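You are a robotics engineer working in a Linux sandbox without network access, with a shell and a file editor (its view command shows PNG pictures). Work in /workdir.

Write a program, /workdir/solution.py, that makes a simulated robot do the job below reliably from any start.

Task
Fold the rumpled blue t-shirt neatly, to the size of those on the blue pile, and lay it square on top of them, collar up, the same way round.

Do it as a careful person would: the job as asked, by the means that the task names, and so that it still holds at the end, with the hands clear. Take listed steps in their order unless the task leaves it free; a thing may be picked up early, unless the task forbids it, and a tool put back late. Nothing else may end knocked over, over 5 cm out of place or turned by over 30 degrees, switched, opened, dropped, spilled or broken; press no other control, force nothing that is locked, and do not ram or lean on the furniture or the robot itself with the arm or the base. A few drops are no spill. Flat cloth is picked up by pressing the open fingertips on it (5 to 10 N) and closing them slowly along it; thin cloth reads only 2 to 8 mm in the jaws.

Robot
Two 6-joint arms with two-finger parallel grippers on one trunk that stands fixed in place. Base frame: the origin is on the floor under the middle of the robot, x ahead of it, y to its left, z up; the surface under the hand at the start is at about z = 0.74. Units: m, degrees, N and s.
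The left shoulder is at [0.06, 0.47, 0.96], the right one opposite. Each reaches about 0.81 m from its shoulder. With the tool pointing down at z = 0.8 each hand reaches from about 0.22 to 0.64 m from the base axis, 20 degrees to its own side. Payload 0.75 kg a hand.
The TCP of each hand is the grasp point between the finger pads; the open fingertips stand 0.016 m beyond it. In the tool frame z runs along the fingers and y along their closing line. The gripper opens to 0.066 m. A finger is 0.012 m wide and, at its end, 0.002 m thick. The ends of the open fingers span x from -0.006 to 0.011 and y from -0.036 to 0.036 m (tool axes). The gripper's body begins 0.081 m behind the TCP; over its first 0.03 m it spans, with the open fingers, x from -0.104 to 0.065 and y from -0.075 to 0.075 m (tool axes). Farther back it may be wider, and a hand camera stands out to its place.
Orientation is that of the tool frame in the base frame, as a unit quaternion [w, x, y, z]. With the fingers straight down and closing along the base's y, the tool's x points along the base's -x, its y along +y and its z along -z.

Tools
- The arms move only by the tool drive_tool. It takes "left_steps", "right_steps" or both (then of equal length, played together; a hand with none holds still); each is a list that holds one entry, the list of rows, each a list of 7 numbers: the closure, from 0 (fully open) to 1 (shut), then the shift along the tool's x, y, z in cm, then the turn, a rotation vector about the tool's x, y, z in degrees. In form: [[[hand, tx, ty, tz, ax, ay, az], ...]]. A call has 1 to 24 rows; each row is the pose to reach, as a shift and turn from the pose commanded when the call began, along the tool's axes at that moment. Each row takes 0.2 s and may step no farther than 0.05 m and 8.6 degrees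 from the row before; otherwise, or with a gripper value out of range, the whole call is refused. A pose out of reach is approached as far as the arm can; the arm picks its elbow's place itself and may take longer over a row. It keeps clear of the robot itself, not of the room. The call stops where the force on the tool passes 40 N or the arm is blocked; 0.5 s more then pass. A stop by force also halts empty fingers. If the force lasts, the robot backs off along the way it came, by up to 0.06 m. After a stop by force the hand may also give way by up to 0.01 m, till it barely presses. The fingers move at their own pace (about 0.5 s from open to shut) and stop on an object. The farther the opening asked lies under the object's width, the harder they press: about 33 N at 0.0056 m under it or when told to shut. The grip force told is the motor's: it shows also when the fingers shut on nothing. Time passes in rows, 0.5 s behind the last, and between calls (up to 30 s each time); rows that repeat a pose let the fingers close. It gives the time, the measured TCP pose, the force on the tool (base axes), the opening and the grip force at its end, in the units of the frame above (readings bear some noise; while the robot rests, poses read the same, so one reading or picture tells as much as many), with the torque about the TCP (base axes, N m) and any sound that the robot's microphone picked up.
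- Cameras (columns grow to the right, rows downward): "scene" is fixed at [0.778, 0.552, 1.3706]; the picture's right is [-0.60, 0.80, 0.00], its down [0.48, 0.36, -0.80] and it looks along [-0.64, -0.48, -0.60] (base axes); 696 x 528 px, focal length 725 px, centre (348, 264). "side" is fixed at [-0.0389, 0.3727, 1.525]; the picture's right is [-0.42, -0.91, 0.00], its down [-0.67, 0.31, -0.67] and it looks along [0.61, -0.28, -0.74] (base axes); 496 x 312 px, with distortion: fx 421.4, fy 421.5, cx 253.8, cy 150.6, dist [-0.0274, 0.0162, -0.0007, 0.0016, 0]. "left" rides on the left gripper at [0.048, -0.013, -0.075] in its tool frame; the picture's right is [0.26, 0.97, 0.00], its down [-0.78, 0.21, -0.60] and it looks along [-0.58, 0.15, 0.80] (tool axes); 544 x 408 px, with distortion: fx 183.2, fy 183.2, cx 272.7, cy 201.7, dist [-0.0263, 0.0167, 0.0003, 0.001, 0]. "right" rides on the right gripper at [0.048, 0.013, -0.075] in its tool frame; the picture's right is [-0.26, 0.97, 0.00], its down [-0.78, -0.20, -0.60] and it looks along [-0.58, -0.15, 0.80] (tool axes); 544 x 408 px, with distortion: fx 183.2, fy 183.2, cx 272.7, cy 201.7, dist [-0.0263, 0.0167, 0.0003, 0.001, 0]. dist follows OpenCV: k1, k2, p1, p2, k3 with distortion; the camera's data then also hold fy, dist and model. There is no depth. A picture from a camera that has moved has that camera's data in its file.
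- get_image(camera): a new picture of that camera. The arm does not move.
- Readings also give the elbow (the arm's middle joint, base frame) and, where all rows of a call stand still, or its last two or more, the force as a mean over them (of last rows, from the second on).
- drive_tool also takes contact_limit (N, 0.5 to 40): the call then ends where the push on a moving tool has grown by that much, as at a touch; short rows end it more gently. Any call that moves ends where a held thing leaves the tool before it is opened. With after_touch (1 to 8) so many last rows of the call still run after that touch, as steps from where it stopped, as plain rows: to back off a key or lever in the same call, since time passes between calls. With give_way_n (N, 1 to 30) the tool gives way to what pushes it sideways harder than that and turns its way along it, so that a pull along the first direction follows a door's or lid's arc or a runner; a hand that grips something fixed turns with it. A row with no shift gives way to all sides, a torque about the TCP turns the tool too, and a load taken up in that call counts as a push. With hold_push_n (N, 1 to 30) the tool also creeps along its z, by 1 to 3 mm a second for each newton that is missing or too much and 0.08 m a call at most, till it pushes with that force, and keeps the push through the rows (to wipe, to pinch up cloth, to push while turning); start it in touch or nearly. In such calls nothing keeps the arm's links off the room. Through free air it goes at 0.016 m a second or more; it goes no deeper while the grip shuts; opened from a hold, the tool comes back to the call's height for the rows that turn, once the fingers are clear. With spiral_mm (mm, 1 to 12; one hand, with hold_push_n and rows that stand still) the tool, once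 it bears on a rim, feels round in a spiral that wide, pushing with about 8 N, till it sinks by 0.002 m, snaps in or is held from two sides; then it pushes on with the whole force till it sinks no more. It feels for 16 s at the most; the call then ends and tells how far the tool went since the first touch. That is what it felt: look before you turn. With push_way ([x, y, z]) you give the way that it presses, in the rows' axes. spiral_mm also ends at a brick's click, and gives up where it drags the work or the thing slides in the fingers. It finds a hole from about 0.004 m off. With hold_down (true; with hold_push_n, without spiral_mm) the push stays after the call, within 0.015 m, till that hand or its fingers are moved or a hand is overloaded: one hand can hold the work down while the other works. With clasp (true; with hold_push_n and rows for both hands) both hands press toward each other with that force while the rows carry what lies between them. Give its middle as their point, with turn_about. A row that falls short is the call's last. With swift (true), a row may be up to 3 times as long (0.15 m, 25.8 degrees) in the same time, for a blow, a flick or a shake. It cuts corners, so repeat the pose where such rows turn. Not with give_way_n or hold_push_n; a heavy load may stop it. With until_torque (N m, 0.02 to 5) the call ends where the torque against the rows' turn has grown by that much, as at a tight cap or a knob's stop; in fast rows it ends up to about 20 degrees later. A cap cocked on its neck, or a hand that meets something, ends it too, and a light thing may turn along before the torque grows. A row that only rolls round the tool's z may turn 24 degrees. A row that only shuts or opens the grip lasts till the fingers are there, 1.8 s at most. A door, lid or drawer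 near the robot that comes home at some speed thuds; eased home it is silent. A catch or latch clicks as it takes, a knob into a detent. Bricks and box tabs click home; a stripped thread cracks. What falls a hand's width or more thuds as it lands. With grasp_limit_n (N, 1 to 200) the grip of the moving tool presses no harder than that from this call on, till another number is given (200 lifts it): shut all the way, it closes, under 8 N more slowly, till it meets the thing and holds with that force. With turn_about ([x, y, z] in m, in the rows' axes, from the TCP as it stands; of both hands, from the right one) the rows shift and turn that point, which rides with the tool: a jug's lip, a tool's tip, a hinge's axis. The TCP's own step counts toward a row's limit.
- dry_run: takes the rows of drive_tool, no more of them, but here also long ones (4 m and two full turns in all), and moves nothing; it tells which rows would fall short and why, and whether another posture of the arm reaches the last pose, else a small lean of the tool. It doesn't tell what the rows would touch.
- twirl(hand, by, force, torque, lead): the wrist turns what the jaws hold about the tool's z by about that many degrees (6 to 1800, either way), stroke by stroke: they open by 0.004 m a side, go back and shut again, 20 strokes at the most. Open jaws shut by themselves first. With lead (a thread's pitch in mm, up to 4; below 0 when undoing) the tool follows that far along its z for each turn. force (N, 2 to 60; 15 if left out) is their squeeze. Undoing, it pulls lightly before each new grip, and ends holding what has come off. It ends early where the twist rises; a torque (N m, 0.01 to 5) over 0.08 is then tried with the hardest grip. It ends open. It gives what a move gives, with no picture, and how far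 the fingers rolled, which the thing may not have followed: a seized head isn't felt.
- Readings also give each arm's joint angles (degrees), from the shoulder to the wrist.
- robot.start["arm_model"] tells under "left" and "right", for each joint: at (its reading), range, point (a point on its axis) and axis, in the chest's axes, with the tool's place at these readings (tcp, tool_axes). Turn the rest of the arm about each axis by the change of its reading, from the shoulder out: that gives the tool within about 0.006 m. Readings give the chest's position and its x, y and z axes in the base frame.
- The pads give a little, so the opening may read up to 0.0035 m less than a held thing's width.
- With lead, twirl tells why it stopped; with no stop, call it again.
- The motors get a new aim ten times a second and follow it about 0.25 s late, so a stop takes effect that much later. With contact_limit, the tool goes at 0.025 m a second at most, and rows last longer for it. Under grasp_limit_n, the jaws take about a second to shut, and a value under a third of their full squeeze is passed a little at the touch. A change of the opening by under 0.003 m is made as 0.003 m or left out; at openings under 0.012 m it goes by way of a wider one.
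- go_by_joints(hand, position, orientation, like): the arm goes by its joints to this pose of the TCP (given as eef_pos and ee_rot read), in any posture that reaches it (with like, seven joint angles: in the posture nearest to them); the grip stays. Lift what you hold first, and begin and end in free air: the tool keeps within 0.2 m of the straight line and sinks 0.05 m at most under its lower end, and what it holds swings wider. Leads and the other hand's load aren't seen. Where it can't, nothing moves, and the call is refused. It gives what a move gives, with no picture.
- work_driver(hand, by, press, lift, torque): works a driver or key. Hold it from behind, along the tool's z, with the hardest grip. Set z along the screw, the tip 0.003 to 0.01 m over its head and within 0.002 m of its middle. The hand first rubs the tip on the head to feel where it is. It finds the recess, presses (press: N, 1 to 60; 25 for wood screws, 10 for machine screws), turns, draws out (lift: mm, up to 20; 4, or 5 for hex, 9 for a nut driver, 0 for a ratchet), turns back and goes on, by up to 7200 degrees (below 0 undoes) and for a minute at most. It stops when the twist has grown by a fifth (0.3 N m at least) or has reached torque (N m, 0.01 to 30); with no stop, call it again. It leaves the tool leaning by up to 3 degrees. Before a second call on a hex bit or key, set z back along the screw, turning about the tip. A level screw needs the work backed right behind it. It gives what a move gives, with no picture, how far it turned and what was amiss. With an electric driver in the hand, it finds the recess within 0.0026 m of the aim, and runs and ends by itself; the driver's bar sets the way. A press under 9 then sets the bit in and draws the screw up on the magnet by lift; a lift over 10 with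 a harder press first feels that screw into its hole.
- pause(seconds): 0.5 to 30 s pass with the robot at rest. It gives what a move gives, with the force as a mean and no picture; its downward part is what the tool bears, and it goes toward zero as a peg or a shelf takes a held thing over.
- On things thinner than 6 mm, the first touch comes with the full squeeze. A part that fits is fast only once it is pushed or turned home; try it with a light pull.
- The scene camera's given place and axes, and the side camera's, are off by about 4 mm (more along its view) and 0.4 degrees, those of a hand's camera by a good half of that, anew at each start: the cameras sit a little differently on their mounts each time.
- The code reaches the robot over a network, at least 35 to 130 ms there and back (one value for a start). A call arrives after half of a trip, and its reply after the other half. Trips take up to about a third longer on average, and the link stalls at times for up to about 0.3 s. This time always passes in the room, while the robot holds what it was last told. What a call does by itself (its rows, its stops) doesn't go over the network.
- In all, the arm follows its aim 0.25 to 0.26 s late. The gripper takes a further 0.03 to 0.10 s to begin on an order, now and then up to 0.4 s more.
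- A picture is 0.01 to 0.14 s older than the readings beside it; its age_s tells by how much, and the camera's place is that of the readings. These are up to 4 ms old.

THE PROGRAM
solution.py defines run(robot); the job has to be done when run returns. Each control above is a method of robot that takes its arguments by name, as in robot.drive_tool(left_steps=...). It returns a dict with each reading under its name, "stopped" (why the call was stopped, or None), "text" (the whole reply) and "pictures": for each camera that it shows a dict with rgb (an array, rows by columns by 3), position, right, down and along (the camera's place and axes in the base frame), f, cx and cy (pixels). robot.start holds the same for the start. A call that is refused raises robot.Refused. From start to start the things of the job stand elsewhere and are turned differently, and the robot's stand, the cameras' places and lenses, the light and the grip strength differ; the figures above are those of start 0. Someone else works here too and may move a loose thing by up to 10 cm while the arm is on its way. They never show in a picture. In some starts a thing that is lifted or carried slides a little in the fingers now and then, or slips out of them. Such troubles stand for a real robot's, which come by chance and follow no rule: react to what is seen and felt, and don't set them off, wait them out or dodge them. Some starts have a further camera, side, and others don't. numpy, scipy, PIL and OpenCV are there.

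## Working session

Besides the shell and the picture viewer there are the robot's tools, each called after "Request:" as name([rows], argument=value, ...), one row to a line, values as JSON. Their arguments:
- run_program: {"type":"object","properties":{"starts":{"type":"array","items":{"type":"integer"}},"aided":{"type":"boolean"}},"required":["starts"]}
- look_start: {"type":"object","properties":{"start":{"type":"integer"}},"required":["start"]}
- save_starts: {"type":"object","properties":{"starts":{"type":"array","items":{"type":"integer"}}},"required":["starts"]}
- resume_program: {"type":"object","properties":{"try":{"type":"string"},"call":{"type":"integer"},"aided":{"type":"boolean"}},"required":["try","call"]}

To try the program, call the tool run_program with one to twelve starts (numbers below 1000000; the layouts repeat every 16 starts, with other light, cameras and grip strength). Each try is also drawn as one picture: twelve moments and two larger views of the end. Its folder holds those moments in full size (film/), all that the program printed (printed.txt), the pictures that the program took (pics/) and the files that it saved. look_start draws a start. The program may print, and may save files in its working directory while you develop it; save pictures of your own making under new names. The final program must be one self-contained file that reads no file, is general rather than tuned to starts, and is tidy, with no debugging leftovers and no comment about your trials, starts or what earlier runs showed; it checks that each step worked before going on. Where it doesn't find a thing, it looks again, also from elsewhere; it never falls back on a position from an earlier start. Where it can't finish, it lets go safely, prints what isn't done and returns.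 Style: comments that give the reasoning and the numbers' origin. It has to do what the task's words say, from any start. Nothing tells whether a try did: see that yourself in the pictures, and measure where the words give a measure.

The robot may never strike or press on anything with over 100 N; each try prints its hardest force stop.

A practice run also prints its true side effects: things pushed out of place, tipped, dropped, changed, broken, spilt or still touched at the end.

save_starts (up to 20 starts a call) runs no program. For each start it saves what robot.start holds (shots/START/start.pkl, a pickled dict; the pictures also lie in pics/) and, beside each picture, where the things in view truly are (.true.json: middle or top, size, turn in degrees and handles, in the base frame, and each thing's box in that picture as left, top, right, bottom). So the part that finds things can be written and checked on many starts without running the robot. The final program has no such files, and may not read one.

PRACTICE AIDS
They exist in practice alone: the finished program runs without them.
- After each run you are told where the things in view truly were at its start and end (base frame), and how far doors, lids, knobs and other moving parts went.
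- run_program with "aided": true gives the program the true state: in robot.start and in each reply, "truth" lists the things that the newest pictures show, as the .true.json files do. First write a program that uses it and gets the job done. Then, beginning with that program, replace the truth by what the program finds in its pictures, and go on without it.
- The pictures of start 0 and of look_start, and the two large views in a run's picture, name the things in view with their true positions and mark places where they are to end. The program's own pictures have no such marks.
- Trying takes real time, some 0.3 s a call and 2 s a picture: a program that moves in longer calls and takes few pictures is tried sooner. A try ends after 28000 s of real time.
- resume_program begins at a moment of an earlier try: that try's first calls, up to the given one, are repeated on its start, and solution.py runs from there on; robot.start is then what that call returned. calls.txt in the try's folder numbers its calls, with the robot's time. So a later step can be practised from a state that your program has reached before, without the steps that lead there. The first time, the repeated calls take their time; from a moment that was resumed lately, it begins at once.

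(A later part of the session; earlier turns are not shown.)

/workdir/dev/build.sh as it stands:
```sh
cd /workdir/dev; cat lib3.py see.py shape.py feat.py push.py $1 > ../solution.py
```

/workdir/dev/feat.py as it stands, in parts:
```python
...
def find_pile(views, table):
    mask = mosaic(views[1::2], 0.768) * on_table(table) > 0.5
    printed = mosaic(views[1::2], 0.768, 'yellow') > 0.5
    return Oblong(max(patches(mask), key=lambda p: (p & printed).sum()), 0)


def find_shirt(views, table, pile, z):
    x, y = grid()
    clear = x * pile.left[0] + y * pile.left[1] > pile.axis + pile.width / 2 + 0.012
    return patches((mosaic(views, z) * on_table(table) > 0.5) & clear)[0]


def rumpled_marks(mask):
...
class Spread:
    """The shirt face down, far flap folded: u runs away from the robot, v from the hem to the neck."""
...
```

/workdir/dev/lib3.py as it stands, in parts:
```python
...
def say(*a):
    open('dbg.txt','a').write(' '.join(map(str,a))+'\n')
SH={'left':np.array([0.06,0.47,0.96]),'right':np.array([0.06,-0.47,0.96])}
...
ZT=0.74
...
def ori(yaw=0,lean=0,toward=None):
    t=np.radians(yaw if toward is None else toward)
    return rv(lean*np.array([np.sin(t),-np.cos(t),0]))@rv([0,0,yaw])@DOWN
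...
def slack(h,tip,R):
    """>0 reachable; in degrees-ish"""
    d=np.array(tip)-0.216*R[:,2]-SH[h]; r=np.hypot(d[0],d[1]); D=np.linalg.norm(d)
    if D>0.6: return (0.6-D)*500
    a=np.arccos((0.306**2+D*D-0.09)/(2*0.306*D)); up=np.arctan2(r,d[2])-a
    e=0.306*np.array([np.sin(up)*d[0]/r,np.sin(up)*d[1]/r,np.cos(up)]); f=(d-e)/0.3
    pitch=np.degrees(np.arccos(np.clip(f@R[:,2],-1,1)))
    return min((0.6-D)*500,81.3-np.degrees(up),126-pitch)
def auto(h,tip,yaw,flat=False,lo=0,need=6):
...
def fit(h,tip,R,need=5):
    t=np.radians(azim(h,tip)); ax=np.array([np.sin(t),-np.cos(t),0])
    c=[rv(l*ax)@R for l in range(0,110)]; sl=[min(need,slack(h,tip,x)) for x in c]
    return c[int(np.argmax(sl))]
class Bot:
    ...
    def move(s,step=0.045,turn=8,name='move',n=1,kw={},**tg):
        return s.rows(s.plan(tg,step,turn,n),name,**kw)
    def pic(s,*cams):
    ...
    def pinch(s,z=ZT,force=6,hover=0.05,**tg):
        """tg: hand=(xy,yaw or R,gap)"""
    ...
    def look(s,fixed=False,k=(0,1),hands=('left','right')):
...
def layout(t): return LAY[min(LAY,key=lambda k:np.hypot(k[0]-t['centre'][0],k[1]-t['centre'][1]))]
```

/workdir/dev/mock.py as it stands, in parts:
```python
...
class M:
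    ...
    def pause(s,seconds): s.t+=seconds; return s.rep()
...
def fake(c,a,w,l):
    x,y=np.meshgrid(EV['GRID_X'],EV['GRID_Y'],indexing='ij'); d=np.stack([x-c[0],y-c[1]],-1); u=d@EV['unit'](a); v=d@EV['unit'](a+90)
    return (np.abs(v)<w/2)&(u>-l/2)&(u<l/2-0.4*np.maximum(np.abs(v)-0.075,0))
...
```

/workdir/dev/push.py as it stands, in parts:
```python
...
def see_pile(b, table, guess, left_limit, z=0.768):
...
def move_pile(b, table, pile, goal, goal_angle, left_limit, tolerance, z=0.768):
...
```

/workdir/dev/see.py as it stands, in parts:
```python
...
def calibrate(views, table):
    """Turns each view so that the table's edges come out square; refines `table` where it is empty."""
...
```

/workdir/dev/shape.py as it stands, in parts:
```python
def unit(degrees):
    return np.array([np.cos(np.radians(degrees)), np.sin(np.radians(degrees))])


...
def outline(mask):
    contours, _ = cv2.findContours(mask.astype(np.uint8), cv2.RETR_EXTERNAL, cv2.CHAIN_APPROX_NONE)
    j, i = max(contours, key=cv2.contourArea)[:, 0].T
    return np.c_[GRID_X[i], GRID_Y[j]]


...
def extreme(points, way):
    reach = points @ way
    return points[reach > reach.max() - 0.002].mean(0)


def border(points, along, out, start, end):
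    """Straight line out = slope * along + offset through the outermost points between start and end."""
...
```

View /workdir/dev/v.png

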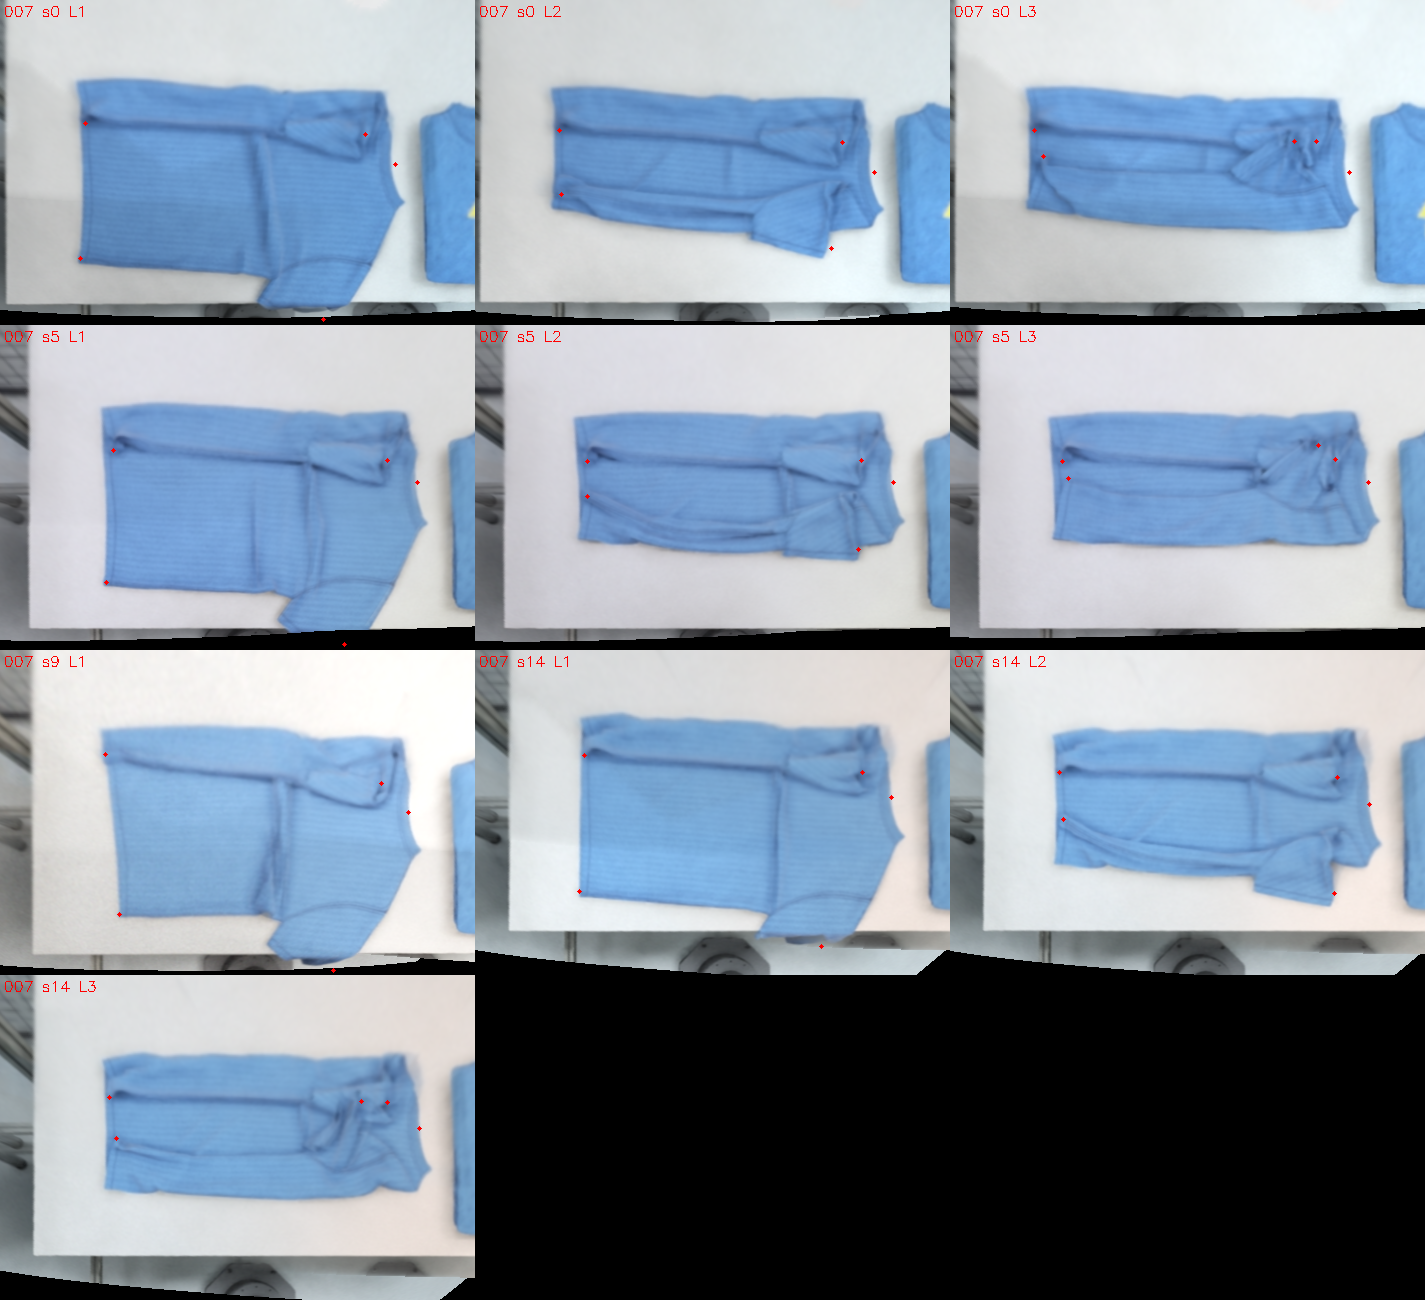

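```bash
cd /workdir && cat > dev/e9.py <<'EOF'


def release(b, away):
    b.move(name='release', n=1, **{h: [(None, None, 0.6), (b.cmd[h][0] + [*away[h], 0.09], None, 0.6)] for h in away})


def survey(b, table):
    views = b.look()
    if 'MOCK' not in globals():
        calibrate(views, table)
    return views


def spread_out(b, table, pile, marks, P):
    yaw, hem, lobe, cuff = marks
    x0 = table[0, -1]
    spot = hem - 0.002 * unit(yaw) - 0.006 * unit(yaw + 90)
    b.pinch(left=(spot, yaw, 0.05), right=(lobe + P['along'] * (cuff - lobe), yaw - 10, 0.05))
    for _ in range(2):
        w = b.last['left_gripper_width']
        if 0.001 < w < 0.0055:
            break
        spot = spot + (0.005 if w > 0.001 else -0.005) * unit(yaw)
        release(b, {'left': [0, 0]})
        b.pinch(left=(spot, yaw, 0.05))
    pl, pr = b.pose('left')[0], b.pose('right')[0]
    yr = min(0.025, table[1, 1] - 0.635)
    b.move(left=[(pl + [0, 0, 0.1], yaw), ([0.38, yr + 0.53, 1.05], 0), ([0.33, yr + 0.53, 1.34], 0), ([x0 - 0.03, yr + 0.57, 1.34], 0)],
           right=[(pr + [0, 0, 0.1], yaw - 10), ([0.38, yr, 1.07], 0), ([0.33, yr, 1.37], 0), ([x0 - 0.03, yr, 1.37], 0)])
    yl = yr + 0.56
    xm = 0.06 + np.sqrt(0.785 ** 2 - (yr + 0.47) ** 2)
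    neck = 0.525 + 0.5 * (x0 - 0.24)
    zr = 0.917 + (neck - xm + 0.247) / 0.79
    hem = neck + 0.24
    say('neck', neck, 'xm', xm, 'zr', zr)
    b.move(left=[([x0 - 0.03, yl, 1.09], 0), ([x0 + 0.18, yl, 0.93], 0), ([hem - 0.07, yl, 0.85], 0)],
           right=[([x0 - 0.03, yr, 1.12], 0), ([x0 + 0.2, yr, max(0.97, zr - 0.02)], 0), ([xm - 0.01, yr, zr], 0)])
    b.pic('side', 'scene')
    b.move(step=0.03, left=[([hem - 0.02, yl, 0.80], 0), ([hem - 0.005, yl - 0.005, 0.775], 0), ([hem, yl - 0.01, 0.765], 0)],
           right=[([xm - 0.005, yr, 0.90], 0), ([xm - 0.07, yr + 0.005, 0.84], 0), ([xm - 0.15, yr + 0.01, 0.77], 0)])
    release(b, {'left': [-0.01, 0.02], 'right': [-0.02, 0]})


def fold_near_side(b, table, S, P):
    x0 = table[0, -1]
    ur = -0.28
    while ur < -0.2 and (S.at(ur, 0.56)[0] < x0 + 0.018 or S.own[:, 0].min() > ur - 0.004):
        ur += 0.005
    grips = {'left': (-0.243, 0.016), 'right': (ur, S.top(ur) - 0.012)}
    say('spread', S.origin, S.yaw, 'far', np.polyval(S.far, [0, 0.6]), grips)
    yaws = {'left': S.yaw + 90, 'right': S.yaw}
    b.pinch(**{h: (S.at(*g), yaws[h], 0.05) for h, g in grips.items()})
    ways = {}
    for h, (u, v) in grips.items():
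        fold = -0.137
        end = 2 * fold - u - P['slack']
        flap = fold - u
        ways[h] = [([*S.at(a, v), z], yaws[h]) for a, z in
                   ((u, 0.765), (u + 0.005, 0.77), (fold - 0.025, 0.735 + flap), (fold + 0.4 * (end - fold), 0.745 + 0.65 * flap), (end, 0.765))]
    b.move(step=0.03, **ways)
    release(b, {h: [0.02, 0] for h in SH})


class NearEdge:
    """depth runs into the cloth from its near edge, along toward the left."""

    def __init__(self, mask, length):
        self.rim = rim = outline(mask)
        end = rim[rim[:, 0] < rim[:, 0].min() + 0.12, 1].max()
        line = border(rim, unit(90), unit(180), end - length, end - 0.04)
        self.yaw = np.degrees(np.arctan(line[0]))
        self.inward, self.along = unit(self.yaw), unit(self.yaw + 90)
        self.origin = np.array([-line[1], 0])
        self.own = own = (rim - self.origin) @ np.array([self.inward, self.along]).T
        self.left = own[np.abs(own[:, 0] - 0.025) < 0.012, 1].max()
        self.neck = own[own[:, 0] < 0.12, 1].min()

    def at(self, depth, along):
        return self.origin + depth * self.inward + along * self.along

    def rim_at(self, along):
        return self.own[np.abs(self.own[:, 1] - along) < 0.008, 0].min()


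def tuck_sleeve(b, E):
    part = E.own[(E.own[:, 1] > E.neck + 0.05) & (E.own[:, 1] < E.neck + 0.19)]
    tip = extreme(part, unit(205))
    say('sleeve tip', tip, E.neck)
    b.pinch(right=(E.at(*(tip + [0.006, 0.01])), E.yaw, 0.04))
    b.move(step=0.03, right=[([*E.at(tip[0] + d, tip[1] + down), z], E.yaw) for down, d, z in ((0.01, 0.02, 0.79), (0.015, 0.11, 0.865), (0.025, 0.18, 0.82), (0.035, 0.215, 0.785))])
    release(b, {'right': [0.02, 0]})


def scoop(b, E, lean, under, depth=0.005, **tg):
    """tg: hand=(along, yaw)"""
    R = {h: ori(E.yaw + v[1], lean, E.yaw) for h, v in tg.items()}
    rim = {h: E.rim_at(v[0]) for h, v in tg.items()}
    c, s = 0.035 * np.cos(np.radians(lean)), 0.035 * np.sin(np.radians(lean))
    at = lambda h, d, z: np.array([*E.at(rim[h] + d + c, tg[h][0]), ZT + s + z])
    say('   scoop', lean, under, {h: E.at(rim[h], tg[h][0]).round(3).tolist() for h in tg})
    b.move(name='s-over', step=[0.045, 0.045, 0.02], **{h: [(at(h, 0.0, 0.2), R[h], 0), (at(h, -0.025, 0.07), R[h], 0), (at(h, -0.025, 0.025), R[h], 0)] for h in tg})
    e = {h: np.clip(b.pose(h)[0] - b.cmd[h][0], -0.03, 0.03) for h in tg}
    b.move(name='s-down', step=0.015, **{h: [(at(h, -0.025, -depth) - e[h], R[h], 0)] for h in tg})
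    b.pic(*tg)
    b.move(name='s-slide', step=0.012, **{h: [(at(h, under, -depth) - e[h], R[h], 0)] for h in tg})
    say('   slid', {h: ((b.pose(h)[0] - at(h, under, 0)) * 1000).round().tolist() for h in tg})
    b.pic(*tg)
    b.move(name='shut', n=[6, 2], **{h: [(None, None, 1), (None, None, 1)] for h in tg})
    b.pic(*tg)
    return {h: b.pose(h)[0] for h in tg}


def fold_in_half(b, E, P):
    a0 = E.left - 0.018
    a1 = E.neck + 0.06 + 0.018
    lean = P['h_lean']
    say('edge', E.yaw, E.at(0, E.neck), E.at(0, E.left))
    scoop(b, E, lean, P['h_under'], left=(a0, 90))
    half = (a0 - a1) / 2
    way = []
    for a in (5, 30, 60, 90, 120, 145, 165, 180):
        bulge = P['h_arc'] * half * np.sin(np.radians(a))
        tip = [*E.at(0.025 + bulge * np.sin(np.radians(P['beta'])), a1 + half * (1 + np.cos(np.radians(a)))), 0.77 + 0.012 * a / 180 + bulge * np.cos(np.radians(P['beta']))]
        way.append((tip, fit('left', tip, ori(E.yaw + 90 - a, lean, E.yaw))))
    b.move(step=0.03, left=way[:4])
    b.pic('scene', 'left')
    b.move(step=0.03, left=way[4:])
    b.pic('scene', 'left')
    p, R = b.cmd['left']
    up = R[:, 1] * np.sign(R[2, 1])
    b.move(name='release', n=[2, 2, 1], left=[(p + 0.012 * up, None, 0.6), (p + 0.012 * up - 0.03 * R[:, 2] - [0.02, 0, 0], None, 0.6), (p + [-0.03, 0, 0.1], None, 0.6)])
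    b.move(left=([0.38, 0.2, 1.0], ori(-45, 10, 0), 1))


def lay_on_pile(b, table, pile, E, P):
    a = {'right': E.neck + 0.085, 'left': E.left - 0.028}
    say('half', E.yaw, E.at(0, E.neck), E.at(0, E.left), E.left - E.neck)
    held = scoop(b, E, P['lean'], P['under'], right=(a['right'], 90), left=(a['left'], -90))
    span = a['left'] - a['right'] + P['taut']
    foot = 0.028 + (pile.length - (E.left - E.neck)) / 2
    ups = {'left': foot, 'right': foot + span}
    yaws = {'left': -90, 'right': 90}
    top = 0.78

    def pose(h, w, z, tilt=0):
        tip = [*pile.at(ups[h], w), top + z]
        return tip, fit(h, tip, ori(pile.angle + 90 + yaws[h], tilt, pile.angle + 90))
    b.move(step=0.03, **{h: [(held[h] + [0.01, 0, 0.04], None), (held[h] + [0.05, 0, 0.12], None)] for h in SH})
    b.pic('scene', 'left', 'right')
    b.move(step=0.03, **{h: [(held[h] + [0.14, 0, 0.3], ori(E.yaw + yaws[h], 20, E.yaw)), ([held[h][0] + 0.12, held[h][1], 1.29], None)] for h in SH})
    b.pic('scene', 'side')
    b.move(step=0.03, **{h: [pose(h, P['w0'], 0.50)] for h in SH})
    b.r.pause(seconds=1.0)
    b.pic('scene', 'side')
    far = -0.137 - P['over']
    b.move(step=0.03, **{h: [pose(h, P['w0'] - 0.04, 0.43), pose(h, far + 0.06, 0.30), pose(h, far, 0.255)] for h in SH})
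    b.pic('scene', 'side')
    b.move(step=0.025, **{h: [pose(h, far + 0.01, 0.245), pose(h, -0.02, 0.205), pose(h, 0.08, 0.11), pose(h, P['end'], 0.025)] for h in SH})
    b.pic('left', 'right', 'side')
    away = pile.left
    b.move(name='release', n=[2, 2, 1], **{h: [(None, None, 0.55), (b.cmd[h][0] + [*(0.03 * away), 0.01], None, 0.55), (b.cmd[h][0] + [*(0.02 * away), 0.12], None, 0.55)] for h in SH})
    b.move(left=([0.42, 0.1, 1.02], ori(-30, 10, -30), 1), right=([0.45, -0.25, 1.02], ori(50), 1))


def run(robot):
    b = Bot(robot)
    L = layout(b.truth)
    P = dict(along=0.32, slack=0.045, h_lean=40, h_under=0.015, h_arc=0.85, beta=35, lean=40, under=0.02, taut=0.004, w0=0.05, over=0.035, end=0.12, psi=-65)
    P.update({0: dict(), 2: dict(beta=10, lean=25, under=0.01), 3: dict(beta=55, lean=52, under=0.02, h_lean=52), 4: dict(h_lean=25, h_under=0.005, under=0.005),
              5: dict(beta=55, h_under=0.03, under=0.035), 6: dict(beta=10, h_lean=52, h_under=0.025, lean=52, under=0.035), 7: dict(h_lean=25, lean=25, under=0.025, w0=0.09),
              8: dict(h_under=0.0, lean=52, under=0.008, beta=20), 9: dict(h_arc=0.95, lean=33, under=0.015, w0=0.02), 11: dict(h_arc=0.7, lean=46, under=0.025),
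              14: dict(beta=45, lean=40, under=0.012), 15: dict(beta=20, h_lean=33, lean=33, under=0.0)}.get(L, {}))
    say('layout', L, P)
    table = {}
    mock = 'MOCK' in globals()
    if mock:
        table, looks = MOCK(L)
        see = lambda: (b.look(), looks.pop(0) if len(looks) > 1 else looks[0])[1]
    else:
        see = lambda: survey(b, table)
    views = see()
    home = pile = find_pile(views, table)
    say('table', table, 'pile', pile.centre, pile.angle, pile.width, pile.length)
    spread_out(b, table, pile, rumpled_marks(find_shirt(views, table, pile, 0.748)), P)
    S = Spread(find_shirt(see(), table, pile, 0.745))
    if abs(S.yaw) > 20 or (S.neck - S.origin) @ S.v < 0.6:
        return
    fold_near_side(b, table, S, P)
    shirt = lambda z, length: (see(), fake((0.52, -0.06 + length / 2), -90, 0.275, length))[1] if mock else find_shirt(see(), table, pile, z)
    tuck_sleeve(b, NearEdge(shirt(0.75, 0.666), 0.40))
    fold_in_half(b, NearEdge(shirt(0.748, 0.666), 0.58), P)
    E = NearEdge(shirt(0.752, 0.357), 0.28)
    limit = E.rim[:, 1].min() - 0.005
    pile = move_pile(b, table, pile, np.array([0.44, limit - 0.215]), P['psi'], limit, (0.025, 10))
    if abs(pile.angle - P['psi']) > 20:
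        return
    lay_on_pile(b, table, pile, E, P)
    pile = see_pile(b, table, (pile.centre, pile.angle), 0.15, 0.785)
    b.pic('side', 'scene')
    if 0.24 < pile.width < 0.33 and 0.32 < pile.length < 0.42:
        move_pile(b, table, pile, home.centre, home.angle, 0.15, (0.02, 8), 0.785)
EOF
sh dev/build.sh e9.py && python dev/mock.py 0 2 3 4 6 14
```

```text
0 t 26.6
2 t 179.0
   !! slack move right [0.566 0.025 1.05 ] -59.6
3 t 182.2
   !! slack move right [0.566 0.025 1.063] -62.2
4 t 179.8
   !! slack move right [0.556 0.025 1.057] -58.2
6 t 181.4
   !! slack move right [0.581 0.025 1.063] -66.7
14 t 191.4
   !! slack move right [0.563 0.025 1.057] -60.3
```

```bash
cd /workdir && python - <<'EOF'
exec(open('dev/lib3.py').read())
for x in np.arange(0.44,0.68,0.02):
    R=auto('right',[x,0.025,1.05],0); R2=auto('right',[x,0.025,0.95],0)
    print(round(x,2),round(np.degrees(np.arccos(-R[2,2]))),round(slack('right',[x,0.025,1.05],R),1),round(np.degrees(np.arccos(-R2[2,2]))))
EOF
```

```text
0.44 30 7.1 19
0.46 33 7.3 22
0.48 36 7.3 26
0.5 39 6.9 29
0.52 42 6.3 32
0.54 46 7.2 36
0.56 50 7.6 40
0.58 54 7.5 44
0.6 58 6.9 48
0.62 63 7.0 53
0.64 68 6.2 59
0.66 75 6.2 65
0.68 86 6.3 74
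```

```bash
cd /workdir && python dev/mock.py 2 && grep -n -B12 -A8 '!!' /tmp/mock/dbg.txt | cut -c1-200
```

```text
2 t 179.0
   !! slack move right [0.566 0.025 1.05 ] -59.6
204-    l [0.426 0.268 0.75 ] off [ 0.  0. -8.] F[ 1.  0. -1.] w0.066 
205-    r [0.426 0.025 0.75 ] off [ 0.  0. -8.] F[ 0. -0. -1.] w0.066 
206-   slid {'right': [0.0, -0.0, -5.0], 'left': [0.0, 0.0, -5.0]}
207-   pic 97 ('right', 'left') [[0.487, 0.457, 0.742], [0.513, 0.439, 0.742], [0.427, -0.11, 0.741], [0.485, -0.102, 0.761]] [0.354, 0.089, 0.741] 0.31 0.802 {}
208-[98 shut t=127.8 real=3] 
209-    l [0.426 0.268 0.75 ] off [ 0.  0. -8.] F[ 1.  0. -1.] w0.003 
210-    r [0.426 0.025 0.75 ] off [ 0.  0. -8.] F[ 0. -0. -1.] w0.003 
211-   pic 100 ('right', 'left') [[0.487, 0.457, 0.742], [0.513, 0.439, 0.742], [0.427, -0.11, 0.741], [0.485, -0.102, 0.761]] [0.354, 0.089, 0.741] 0.31 0.802 {}
212-[101 move t=129.4 real=3] 
213-    l [0.476 0.268 0.862] off [ 0.  0. -8.] F[ 1.  0. -1.] w0.003 
214-    r [0.476 0.025 0.862] off [ 0. -0. -8.] F[ 0. -0. -1.] w0.003 
215-   pic 104 ('scene', 'left', 'right') [[0.487, 0.457, 0.742], [0.513, 0.439, 0.742], [0.427, -0.11, 0.741], [0.485, -0.102, 0.761]] [0.354, 0.089, 0.741] 0.31 0.802 {}
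216:   !! slack move right [0.566 0.025 1.05 ] -59.6
217-[105 move t=133.4 real=3] 
218-    l [0.546 0.268 1.282] off [ 0.  0. -8.] F[ 1.  0. -1.] w0.003 
219-    r [0.546 0.025 1.282] off [ 0. -0. -8.] F[ 0. -0. -1.] w0.003 
220-   pic 107 ('scene', 'side') [[0.487, 0.457, 0.742], [0.513, 0.439, 0.742], [0.427, -0.11, 0.741], [0.485, -0.102, 0.761]] [0.354, 0.089, 0.741] 0.31 0.802 {}
221-[108 move t=137.0 real=3] 
222-    l [ 0.411 -0.13   1.272] off [-0.  0. -8.] F[ 1.  0. -1.] w0.003 
223-    r [ 0.523 -0.35   1.272] off [ 0.  0. -8.] F[ 0. -0. -1.] w0.003 
224-   pic 110 ('scene', 'side') [[0.487, 0.457, 0.742], [0.513, 0.439, 0.742], [0.427, -0.11, 0.741], [0.485, -0.102, 0.761]] [0.354, 0.089, 0.741] 0.31 0.802 {}
```

```bash
cd /workdir && python - <<'EOF'
s=open('dev/e9.py').read()
s=s.replace("""    b.move(step=0.03, **{h: [(held[h] + [0.14, 0, 0.3], ori(E.yaw + yaws[h], 20, E.yaw)), ([held[h][0] + 0.12, held[h][1], 1.29], None)] for h in SH})""",
"""    rise = lambda h, d: (held[h] + d, fit(h, held[h] + d, ori(E.yaw + yaws[h], 15, E.yaw)))
    b.move(step=0.03, **{h: [rise(h, [0.12, 0, 0.28]), rise(h, [0.12, -0.02, 0.42]), rise(h, [0.10, -0.05, 0.53])] for h in SH})""")
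open('dev/e9.py','w').write(s)
EOF
sh dev/build.sh e9.py && python dev/mock.py 2 3 4 6 14
```

```text
2 t 178.2
3 t 181.4
4 t 179.2
6 t 180.6
14 t 190.6
```

Request:
run_program(starts=[0,2,3,4,5,6,7,8,9,11,14,15], aided=true)

```text
start 0: the program ran to its end; ended at 203 s after 141 calls; force stops 2, the hardest at 41 N; side effects: ws pile was pushed out of place; picture: runs/011_start0/film.png
truly, at the start (base frame, m): blue t-shirt middle [0.421, 0.17, 0.758], its own corners (two of the hem, then the upper outer ends) [[0.475, 0.498, 0.742], [0.5, 0.479, 0.742], [0.412, -0.069, 0.741], [0.47, -0.061, 0.761]], the middle of its top edge [0.34, 0.13, 0.741], 31% lying open; folded blue t-shirt middle [0.462, -0.291, 0.769], turned -89.0 degrees; folded blue t-shirt middle [0.48, -0.298, 0.749], turned -91.0 degrees
truly, at the end (base frame, m): blue t-shirt middle [0.537, 0.238, 0.752], its own corners (two of the hem, then the upper outer ends) [[0.519, 0.538, 0.757], [0.766, 0.573, 0.749], [0.549, 0.071, 0.759], [0.561, 0.024, 0.779]], the middle of its top edge [0.507, -0.039, 0.742], 50% lying open; folded blue t-shirt middle [0.433, -0.279, 0.769], turned -148.0 degrees

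start 2: the program ran to its end; ended at 230 s after 141 calls; force stops 3, the hardest at 56 N; side effects: ws pile was pushed out of place; picture: runs/011_start2/film.png
truly, at the start (base frame, m): blue t-shirt middle [0.435, 0.129, 0.758], its own corners (two of the hem, then the upper outer ends) [[0.487, 0.457, 0.742], [0.513, 0.439, 0.742], [0.427, -0.11, 0.741], [0.485, -0.102, 0.761]], the middle of its top edge [0.354, 0.089, 0.741], 31% lying open; folded blue t-shirt middle [0.462, -0.291, 0.769], turned -89.0 degrees; folded blue t-shirt middle [0.48, -0.298, 0.749], turned -91.0 degrees
truly, at the end (base frame, m): blue t-shirt middle [0.346, 0.004, 0.758], its own corners (two of the hem, then the upper outer ends) [[0.256, 0.0, 0.8], [0.228, -0.003, 0.738], [0.433, 0.106, 0.757], [0.486, 0.027, 0.741]], the middle of its top edge [0.444, 0.194, 0.742], 24% lying open

start 3: the program crashed; ended at 168 s after 110 calls; force stops 2, the hardest at 43 N; side effects: ws pile was pushed out of place; picture: runs/011_start3/film.png
truly, at the start (base frame, m): blue t-shirt middle [0.518, 0.148, 0.758], its own corners (two of the hem, then the upper outer ends) [[0.508, 0.48, 0.742], [0.536, 0.467, 0.742], [0.555, -0.088, 0.741], [0.61, -0.07, 0.761]], the middle of its top edge [0.446, 0.094, 0.741], 31% lying open; folded blue t-shirt middle [0.462, -0.291, 0.769], turned -89.0 degrees
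truly, at the end (base frame, m): blue t-shirt middle [0.531, 0.239, 0.75], its own corners (two of the hem, then the upper outer ends) [[0.497, 0.581, 0.758], [0.767, 0.566, 0.742], [0.537, 0.054, 0.755], [0.585, 0.058, 0.785]], the middle of its top edge [0.511, -0.045, 0.742], 53% lying open; folded blue t-shirt middle [0.427, -0.291, 0.769], turned -155.0 degrees; folded blue t-shirt middle [0.427, -0.305, 0.749], turned -153.0 degrees
Traceback (most recent call last):
  File "solution.py", line 726, in run
    lay_on_pile(b, table, pile, E, P)
    ~~~~~~~~~~~^^^^^^^^^^^^^^^^^^^^^^
  File "solution.py", line 666, in lay_on_pile
    held = scoop(b, E, P['lean'], P['under'], right=(a['right'], 90), left=(a['left'], -90))
  File "solution.py", line 631, in scoop
    b.move(name='s-down', step=0.015, **{h: [(at(h, -0.025, -depth) - e[h], R[h], 0)] for h in tg})
    ~~~~~~^^^^^^^^^^^^^^^^^^^^^^^^^^^^^^^^^^^^^^^^^^^^^^^^^^^^^^^^^^^^^^^^^^^^^^^^^^^^^^^^^^^^^^^^^
  File "solution.py", line 100, in move
    return s.rows(s.plan(tg,step,turn,n),name,**kw)
           ~~~~~~^^^^^^^^^^^^^^^^^^^^^^^^^^^^^^^^^^
  File "solution.py", line 73, in rows
    rep=s.note(name,s.r.drive_tool(**a,**k))
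                    ~~~~~~~~~~~~~~^^^^^^^^^
Refused: row 1 steps farther than a row can; nothing moved

start 4: the program crashed; ended at 108 s after 81 calls; force stops 2, the hardest at 54 N; side effects: none; picture: runs/011_start4/film.png
truly, at the start (base frame, m): blue t-shirt middle [0.484, 0.123, 0.758], its own corners (two of the hem, then the upper outer ends) [[0.448, 0.454, 0.742], [0.477, 0.442, 0.742], [0.54, -0.109, 0.741], [0.593, -0.087, 0.761]], the middle of its top edge [0.417, 0.063, 0.741], 31% lying open; folded blue t-shirt middle [0.462, -0.341, 0.769], turned -89.0 degrees; folded blue t-shirt middle [0.48, -0.348, 0.749], turned -91.0 degrees
truly, at the end (base frame, m): blue t-shirt middle [0.555, 0.156, 0.759], its own corners (two of the hem, then the upper outer ends) [[0.561, 0.057, 0.783], [0.63, 0.383, 0.766], [0.561, 0.043, 0.768], [0.618, 0.059, 0.787]], the middle of its top edge [0.524, -0.046, 0.742], 25% lying open; folded blue t-shirt middle [0.462, -0.341, 0.769], turned -89.0 degrees; folded blue t-shirt middle [0.48, -0.348, 0.749], turned -91.0 degrees
Traceback (most recent call last):
  File "solution.py", line 723, in run
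    pile = move_pile(b, table, pile, np.array([0.44, limit - 0.215]), P['psi'], limit, (0.025, 10))
  File "solution.py", line 525, in move_pile
    guess = push(b, pile.centre, pile.angle, *pushes[0])
  File "solution.py", line 503, in push
    b.move(name='push', step=0.015, turn=5, right=[pose(0, 0.035, z)] + [pose(share, 0.008, z) for share in np.linspace(0, 1, 7)])
    ~~~~~~^^^^^^^^^^^^^^^^^^^^^^^^^^^^^^^^^^^^^^^^^^^^^^^^^^^^^^^^^^^^^^^^^^^^^^^^^^^^^^^^^^^^^^^^^^^^^^^^^^^^^^^^^^^^^^^^^^^^^^^^
  File "solution.py", line 100, in move
    return s.rows(s.plan(tg,step,turn,n),name,**kw)
           ~~~~~~^^^^^^^^^^^^^^^^^^^^^^^^^^^^^^^^^^
  File "solution.py", line 73, in rows
    rep=s.note(name,s.r.drive_tool(**a,**k))
                    ~~~~~~~~~~~~~~^^^^^^^^^
Refused: row 1 steps farther than a row can; nothing moved

start 5: the program ran to its end; ended at 303 s after 177 calls; force stops 1, the hardest at 49 N; side effects: ws pile was pushed out of place; picture: runs/011_start5/film.png
truly, at the start (base frame, m): blue t-shirt middle [0.469, 0.175, 0.758], its own corners (two of the hem, then the upper outer ends) [[0.458, 0.507, 0.742], [0.487, 0.494, 0.742], [0.507, -0.061, 0.741], [0.562, -0.042, 0.761]], the middle of its top edge [0.397, 0.121, 0.741], 31% lying open; folded blue t-shirt middle [0.462, -0.341, 0.769], turned -89.0 degrees; folded blue t-shirt middle [0.48, -0.348, 0.749], turned -91.0 degrees
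truly, at the end (base frame, m): blue t-shirt middle [0.366, -0.038, 0.758], its own corners (two of the hem, then the upper outer ends) [[0.203, 0.076, 0.686], [0.363, 0.285, 0.742], [0.456, -0.064, 0.773], [0.439, -0.042, 0.817]], the middle of its top edge [0.454, -0.08, 0.766], 29% lying open

start 6: the program crashed; ended at 182 s after 114 calls; force stops 2, the hardest at 58 N; side effects: ws pile was pushed out of place; picture: runs/011_start6/film.png
truly, at the start (base frame, m): blue t-shirt middle [0.425, 0.115, 0.758], its own corners (two of the hem, then the upper outer ends) [[0.472, 0.444, 0.742], [0.498, 0.426, 0.742], [0.421, -0.124, 0.741], [0.478, -0.115, 0.761]], the middle of its top edge [0.345, 0.074, 0.741], 31% lying open; folded blue t-shirt middle [0.462, -0.341, 0.769], turned -89.0 degrees; folded blue t-shirt middle [0.48, -0.348, 0.749], turned -91.0 degrees
truly, at the end (base frame, m): blue t-shirt middle [0.557, 0.228, 0.75], its own corners (two of the hem, then the upper outer ends) [[0.507, 0.556, 0.746], [0.73, 0.572, 0.758], [0.581, 0.061, 0.759], [0.65, 0.064, 0.766]], the middle of its top edge [0.534, -0.052, 0.742], 50% lying open; folded blue t-shirt middle [0.421, -0.282, 0.769], turned -150.0 degrees; folded blue t-shirt middle [0.418, -0.293, 0.749], turned -149.0 degrees
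Traceback (most recent call last):
  File "solution.py", line 726, in run
    lay_on_pile(b, table, pile, E, P)
    ~~~~~~~~~~~^^^^^^^^^^^^^^^^^^^^^^
  File "solution.py", line 666, in lay_on_pile
    held = scoop(b, E, P['lean'], P['under'], right=(a['right'], 90), left=(a['left'], -90))
  File "solution.py", line 631, in scoop
    b.move(name='s-down', step=0.015, **{h: [(at(h, -0.025, -depth) - e[h], R[h], 0)] for h in tg})
    ~~~~~~^^^^^^^^^^^^^^^^^^^^^^^^^^^^^^^^^^^^^^^^^^^^^^^^^^^^^^^^^^^^^^^^^^^^^^^^^^^^^^^^^^^^^^^^^
  File "solution.py", line 100, in move
    return s.rows(s.plan(tg,step,turn,n),name,**kw)
           ~~~~~~^^^^^^^^^^^^^^^^^^^^^^^^^^^^^^^^^^
  File "solution.py", line 73, in rows
    rep=s.note(name,s.r.drive_tool(**a,**k))
                    ~~~~~~~~~~~~~~^^^^^^^^^
Refused: row 1 steps farther than a row can; nothing moved

start 7: the program ran to its end; ended at 230 s after 147 calls; force stops 2, the hardest at 58 N; side effects: none; picture: runs/011_start7/film.png
truly, at the start (base frame, m): blue t-shirt middle [0.508, 0.148, 0.758], its own corners (two of the hem, then the upper outer ends) [[0.533, 0.48, 0.742], [0.559, 0.463, 0.742], [0.52, -0.09, 0.741], [0.577, -0.078, 0.761]], the middle of its top edge [0.431, 0.101, 0.741], 31% lying open; folded blue t-shirt middle [0.462, -0.291, 0.769], turned -89.0 degrees; folded blue t-shirt middle [0.48, -0.298, 0.749], turned -91.0 degrees
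truly, at the end (base frame, m): blue t-shirt middle [0.416, -0.301, 0.795], its own corners (two of the hem, then the upper outer ends) [[0.307, -0.305, 0.8], [0.43, -0.215, 0.781], [0.537, -0.206, 0.783], [0.512, -0.388, 0.79]], the middle of its top edge [0.636, -0.275, 0.781], 26% lying open

start 8: the program ran to its end; ended at 286 s after 176 calls; force stops 2, the hardest at 40 N; side effects: ws pile was pushed out of place; picture: runs/011_start8/film.png
truly, at the start (base frame, m): blue t-shirt middle [0.431, 0.142, 0.758], its own corners (two of the hem, then the upper outer ends) [[0.456, 0.474, 0.742], [0.483, 0.457, 0.742], [0.443, -0.096, 0.741], [0.5, -0.084, 0.761]], the middle of its top edge [0.354, 0.096, 0.741], 31% lying open; folded blue t-shirt middle [0.462, -0.341, 0.769], turned -89.0 degrees; folded blue t-shirt middle [0.48, -0.348, 0.749], turned -91.0 degrees
truly, at the end (base frame, m): blue t-shirt middle [0.386, -0.015, 0.76], its own corners (two of the hem, then the upper outer ends) [[0.499, 0.198, 0.755], [0.676, 0.053, 0.755], [0.381, -0.12, 0.767], [0.356, -0.122, 0.779]], the middle of its top edge [0.38, -0.134, 0.742], 31% lying open

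start 9: the program crashed; ended at 178 s after 111 calls; force stops 1, the hardest at 56 N; side effects: ws pile was pushed out of place; picture: runs/011_start9/film.png
truly, at the start (base frame, m): blue t-shirt middle [0.49, 0.09, 0.758], its own corners (two of the hem, then the upper outer ends) [[0.564, 0.414, 0.742], [0.588, 0.394, 0.742], [0.467, -0.148, 0.741], [0.524, -0.144, 0.761]], the middle of its top edge [0.407, 0.055, 0.741], 31% lying open; folded blue t-shirt middle [0.462, -0.341, 0.769], turned -89.0 degrees
truly, at the end (base frame, m): blue t-shirt middle [0.588, 0.141, 0.761], its own corners (two of the hem, then the upper outer ends) [[0.642, 0.068, 0.759], [0.78, 0.225, 0.741], [0.572, 0.024, 0.754], [0.649, 0.035, 0.761]], the middle of its top edge [0.527, -0.069, 0.742], 23% lying open; folded blue t-shirt middle [0.433, -0.282, 0.769], turned -153.0 degrees; folded blue t-shirt middle [0.434, -0.293, 0.749], turned -153.0 degrees
Traceback (most recent call last):
  File "solution.py", line 726, in run
    lay_on_pile(b, table, pile, E, P)
    ~~~~~~~~~~~^^^^^^^^^^^^^^^^^^^^^^
  File "solution.py", line 666, in lay_on_pile
    held = scoop(b, E, P['lean'], P['under'], right=(a['right'], 90), left=(a['left'], -90))
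  File "solution.py", line 631, in scoop
    b.move(name='s-down', step=0.015, **{h: [(at(h, -0.025, -depth) - e[h], R[h], 0)] for h in tg})
    ~~~~~~^^^^^^^^^^^^^^^^^^^^^^^^^^^^^^^^^^^^^^^^^^^^^^^^^^^^^^^^^^^^^^^^^^^^^^^^^^^^^^^^^^^^^^^^^
  File "solution.py", line 100, in move
    return s.rows(s.plan(tg,step,turn,n),name,**kw)
           ~~~~~~^^^^^^^^^^^^^^^^^^^^^^^^^^^^^^^^^^
  File "solution.py", line 73, in rows
    rep=s.note(name,s.r.drive_tool(**a,**k))
                    ~~~~~~~~~~~~~~^^^^^^^^^
Refused: row 1 steps farther than a row can; nothing moved

start 11: the program crashed; ended at 158 s after 103 calls; force stops 2, the hardest at 56 N; side effects: ws pile was pushed out of place; picture: runs/011_start11/film.png
truly, at the start (base frame, m): blue t-shirt middle [0.498, 0.093, 0.758], its own corners (two of the hem, then the upper outer ends) [[0.537, 0.423, 0.742], [0.563, 0.406, 0.742], [0.5, -0.146, 0.741], [0.557, -0.136, 0.761]], the middle of its top edge [0.419, 0.05, 0.741], 31% lying open; folded blue t-shirt middle [0.462, -0.341, 0.769], turned -89.0 degrees
truly, at the end (base frame, m): blue t-shirt middle [0.543, 0.209, 0.75], its own corners (two of the hem, then the upper outer ends) [[0.479, 0.533, 0.761], [0.75, 0.553, 0.742], [0.557, 0.028, 0.756], [0.609, 0.014, 0.77]], the middle of its top edge [0.517, -0.07, 0.742], 51% lying open; folded blue t-shirt middle [0.423, -0.316, 0.769], turned -150.0 degrees; folded blue t-shirt middle [0.419, -0.324, 0.749], turned -148.0 degrees
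Traceback (most recent call last):
  File "solution.py", line 726, in run
    lay_on_pile(b, table, pile, E, P)
    ~~~~~~~~~~~^^^^^^^^^^^^^^^^^^^^^^
  File "solution.py", line 666, in lay_on_pile
    held = scoop(b, E, P['lean'], P['under'], right=(a['right'], 90), left=(a['left'], -90))
  File "solution.py", line 631, in scoop
    b.move(name='s-down', step=0.015, **{h: [(at(h, -0.025, -depth) - e[h], R[h], 0)] for h in tg})
    ~~~~~~^^^^^^^^^^^^^^^^^^^^^^^^^^^^^^^^^^^^^^^^^^^^^^^^^^^^^^^^^^^^^^^^^^^^^^^^^^^^^^^^^^^^^^^^^
  File "solution.py", line 100, in move
    return s.rows(s.plan(tg,step,turn,n),name,**kw)
           ~~~~~~^^^^^^^^^^^^^^^^^^^^^^^^^^^^^^^^^^
  File "solution.py", line 73, in rows
    rep=s.note(name,s.r.drive_tool(**a,**k))
                    ~~~~~~~~~~~~~~^^^^^^^^^
Refused: row 1 steps farther than a row can; nothing moved

start 14: the program ran to its end; ended at 178 s after 106 calls; force stops 2, the hardest at 40 N; side effects: ws pile was pushed out of place; picture: runs/011_start14/film.png
truly, at the start (base frame, m): blue t-shirt middle [0.515, 0.119, 0.758], its own corners (two of the hem, then the upper outer ends) [[0.574, 0.446, 0.742], [0.599, 0.427, 0.742], [0.502, -0.119, 0.741], [0.56, -0.113, 0.761]], the middle of its top edge [0.434, 0.081, 0.741], 31% lying open; folded blue t-shirt middle [0.512, -0.341, 0.769], turned -89.0 degrees; folded blue t-shirt middle [0.53, -0.348, 0.749], turned -91.0 degrees
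truly, at the end (base frame, m): blue t-shirt middle [0.521, 0.223, 0.75], its own corners (two of the hem, then the upper outer ends) [[0.517, 0.537, 0.755], [0.784, 0.53, 0.744], [0.57, 0.011, 0.768], [0.302, 0.028, 0.742]], the middle of its top edge [0.516, -0.05, 0.742], 58% lying open

start 15: the program ran to its end; ended at 274 s after 164 calls; force stops 2, the hardest at 40 N; side effects: none; picture: runs/011_start15/film.png
truly, at the start (base frame, m): blue t-shirt middle [0.491, 0.186, 0.758], its own corners (two of the hem, then the upper outer ends) [[0.477, 0.518, 0.742], [0.505, 0.505, 0.742], [0.531, -0.049, 0.741], [0.586, -0.031, 0.761]], the middle of its top edge [0.42, 0.131, 0.741], 31% lying open; folded blue t-shirt middle [0.462, -0.291, 0.769], turned -89.0 degrees; folded blue t-shirt middle [0.48, -0.298, 0.749], turned -91.0 degrees
truly, at the end (base frame, m): blue t-shirt middle [0.312, -0.303, 0.798], its own corners (two of the hem, then the upper outer ends) [[0.285, -0.406, 0.848], [0.42, -0.345, 0.781], [0.319, -0.144, 0.764], [0.388, -0.347, 0.786]], the middle of its top edge [0.3, -0.314, 0.756], 14% lying open
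```

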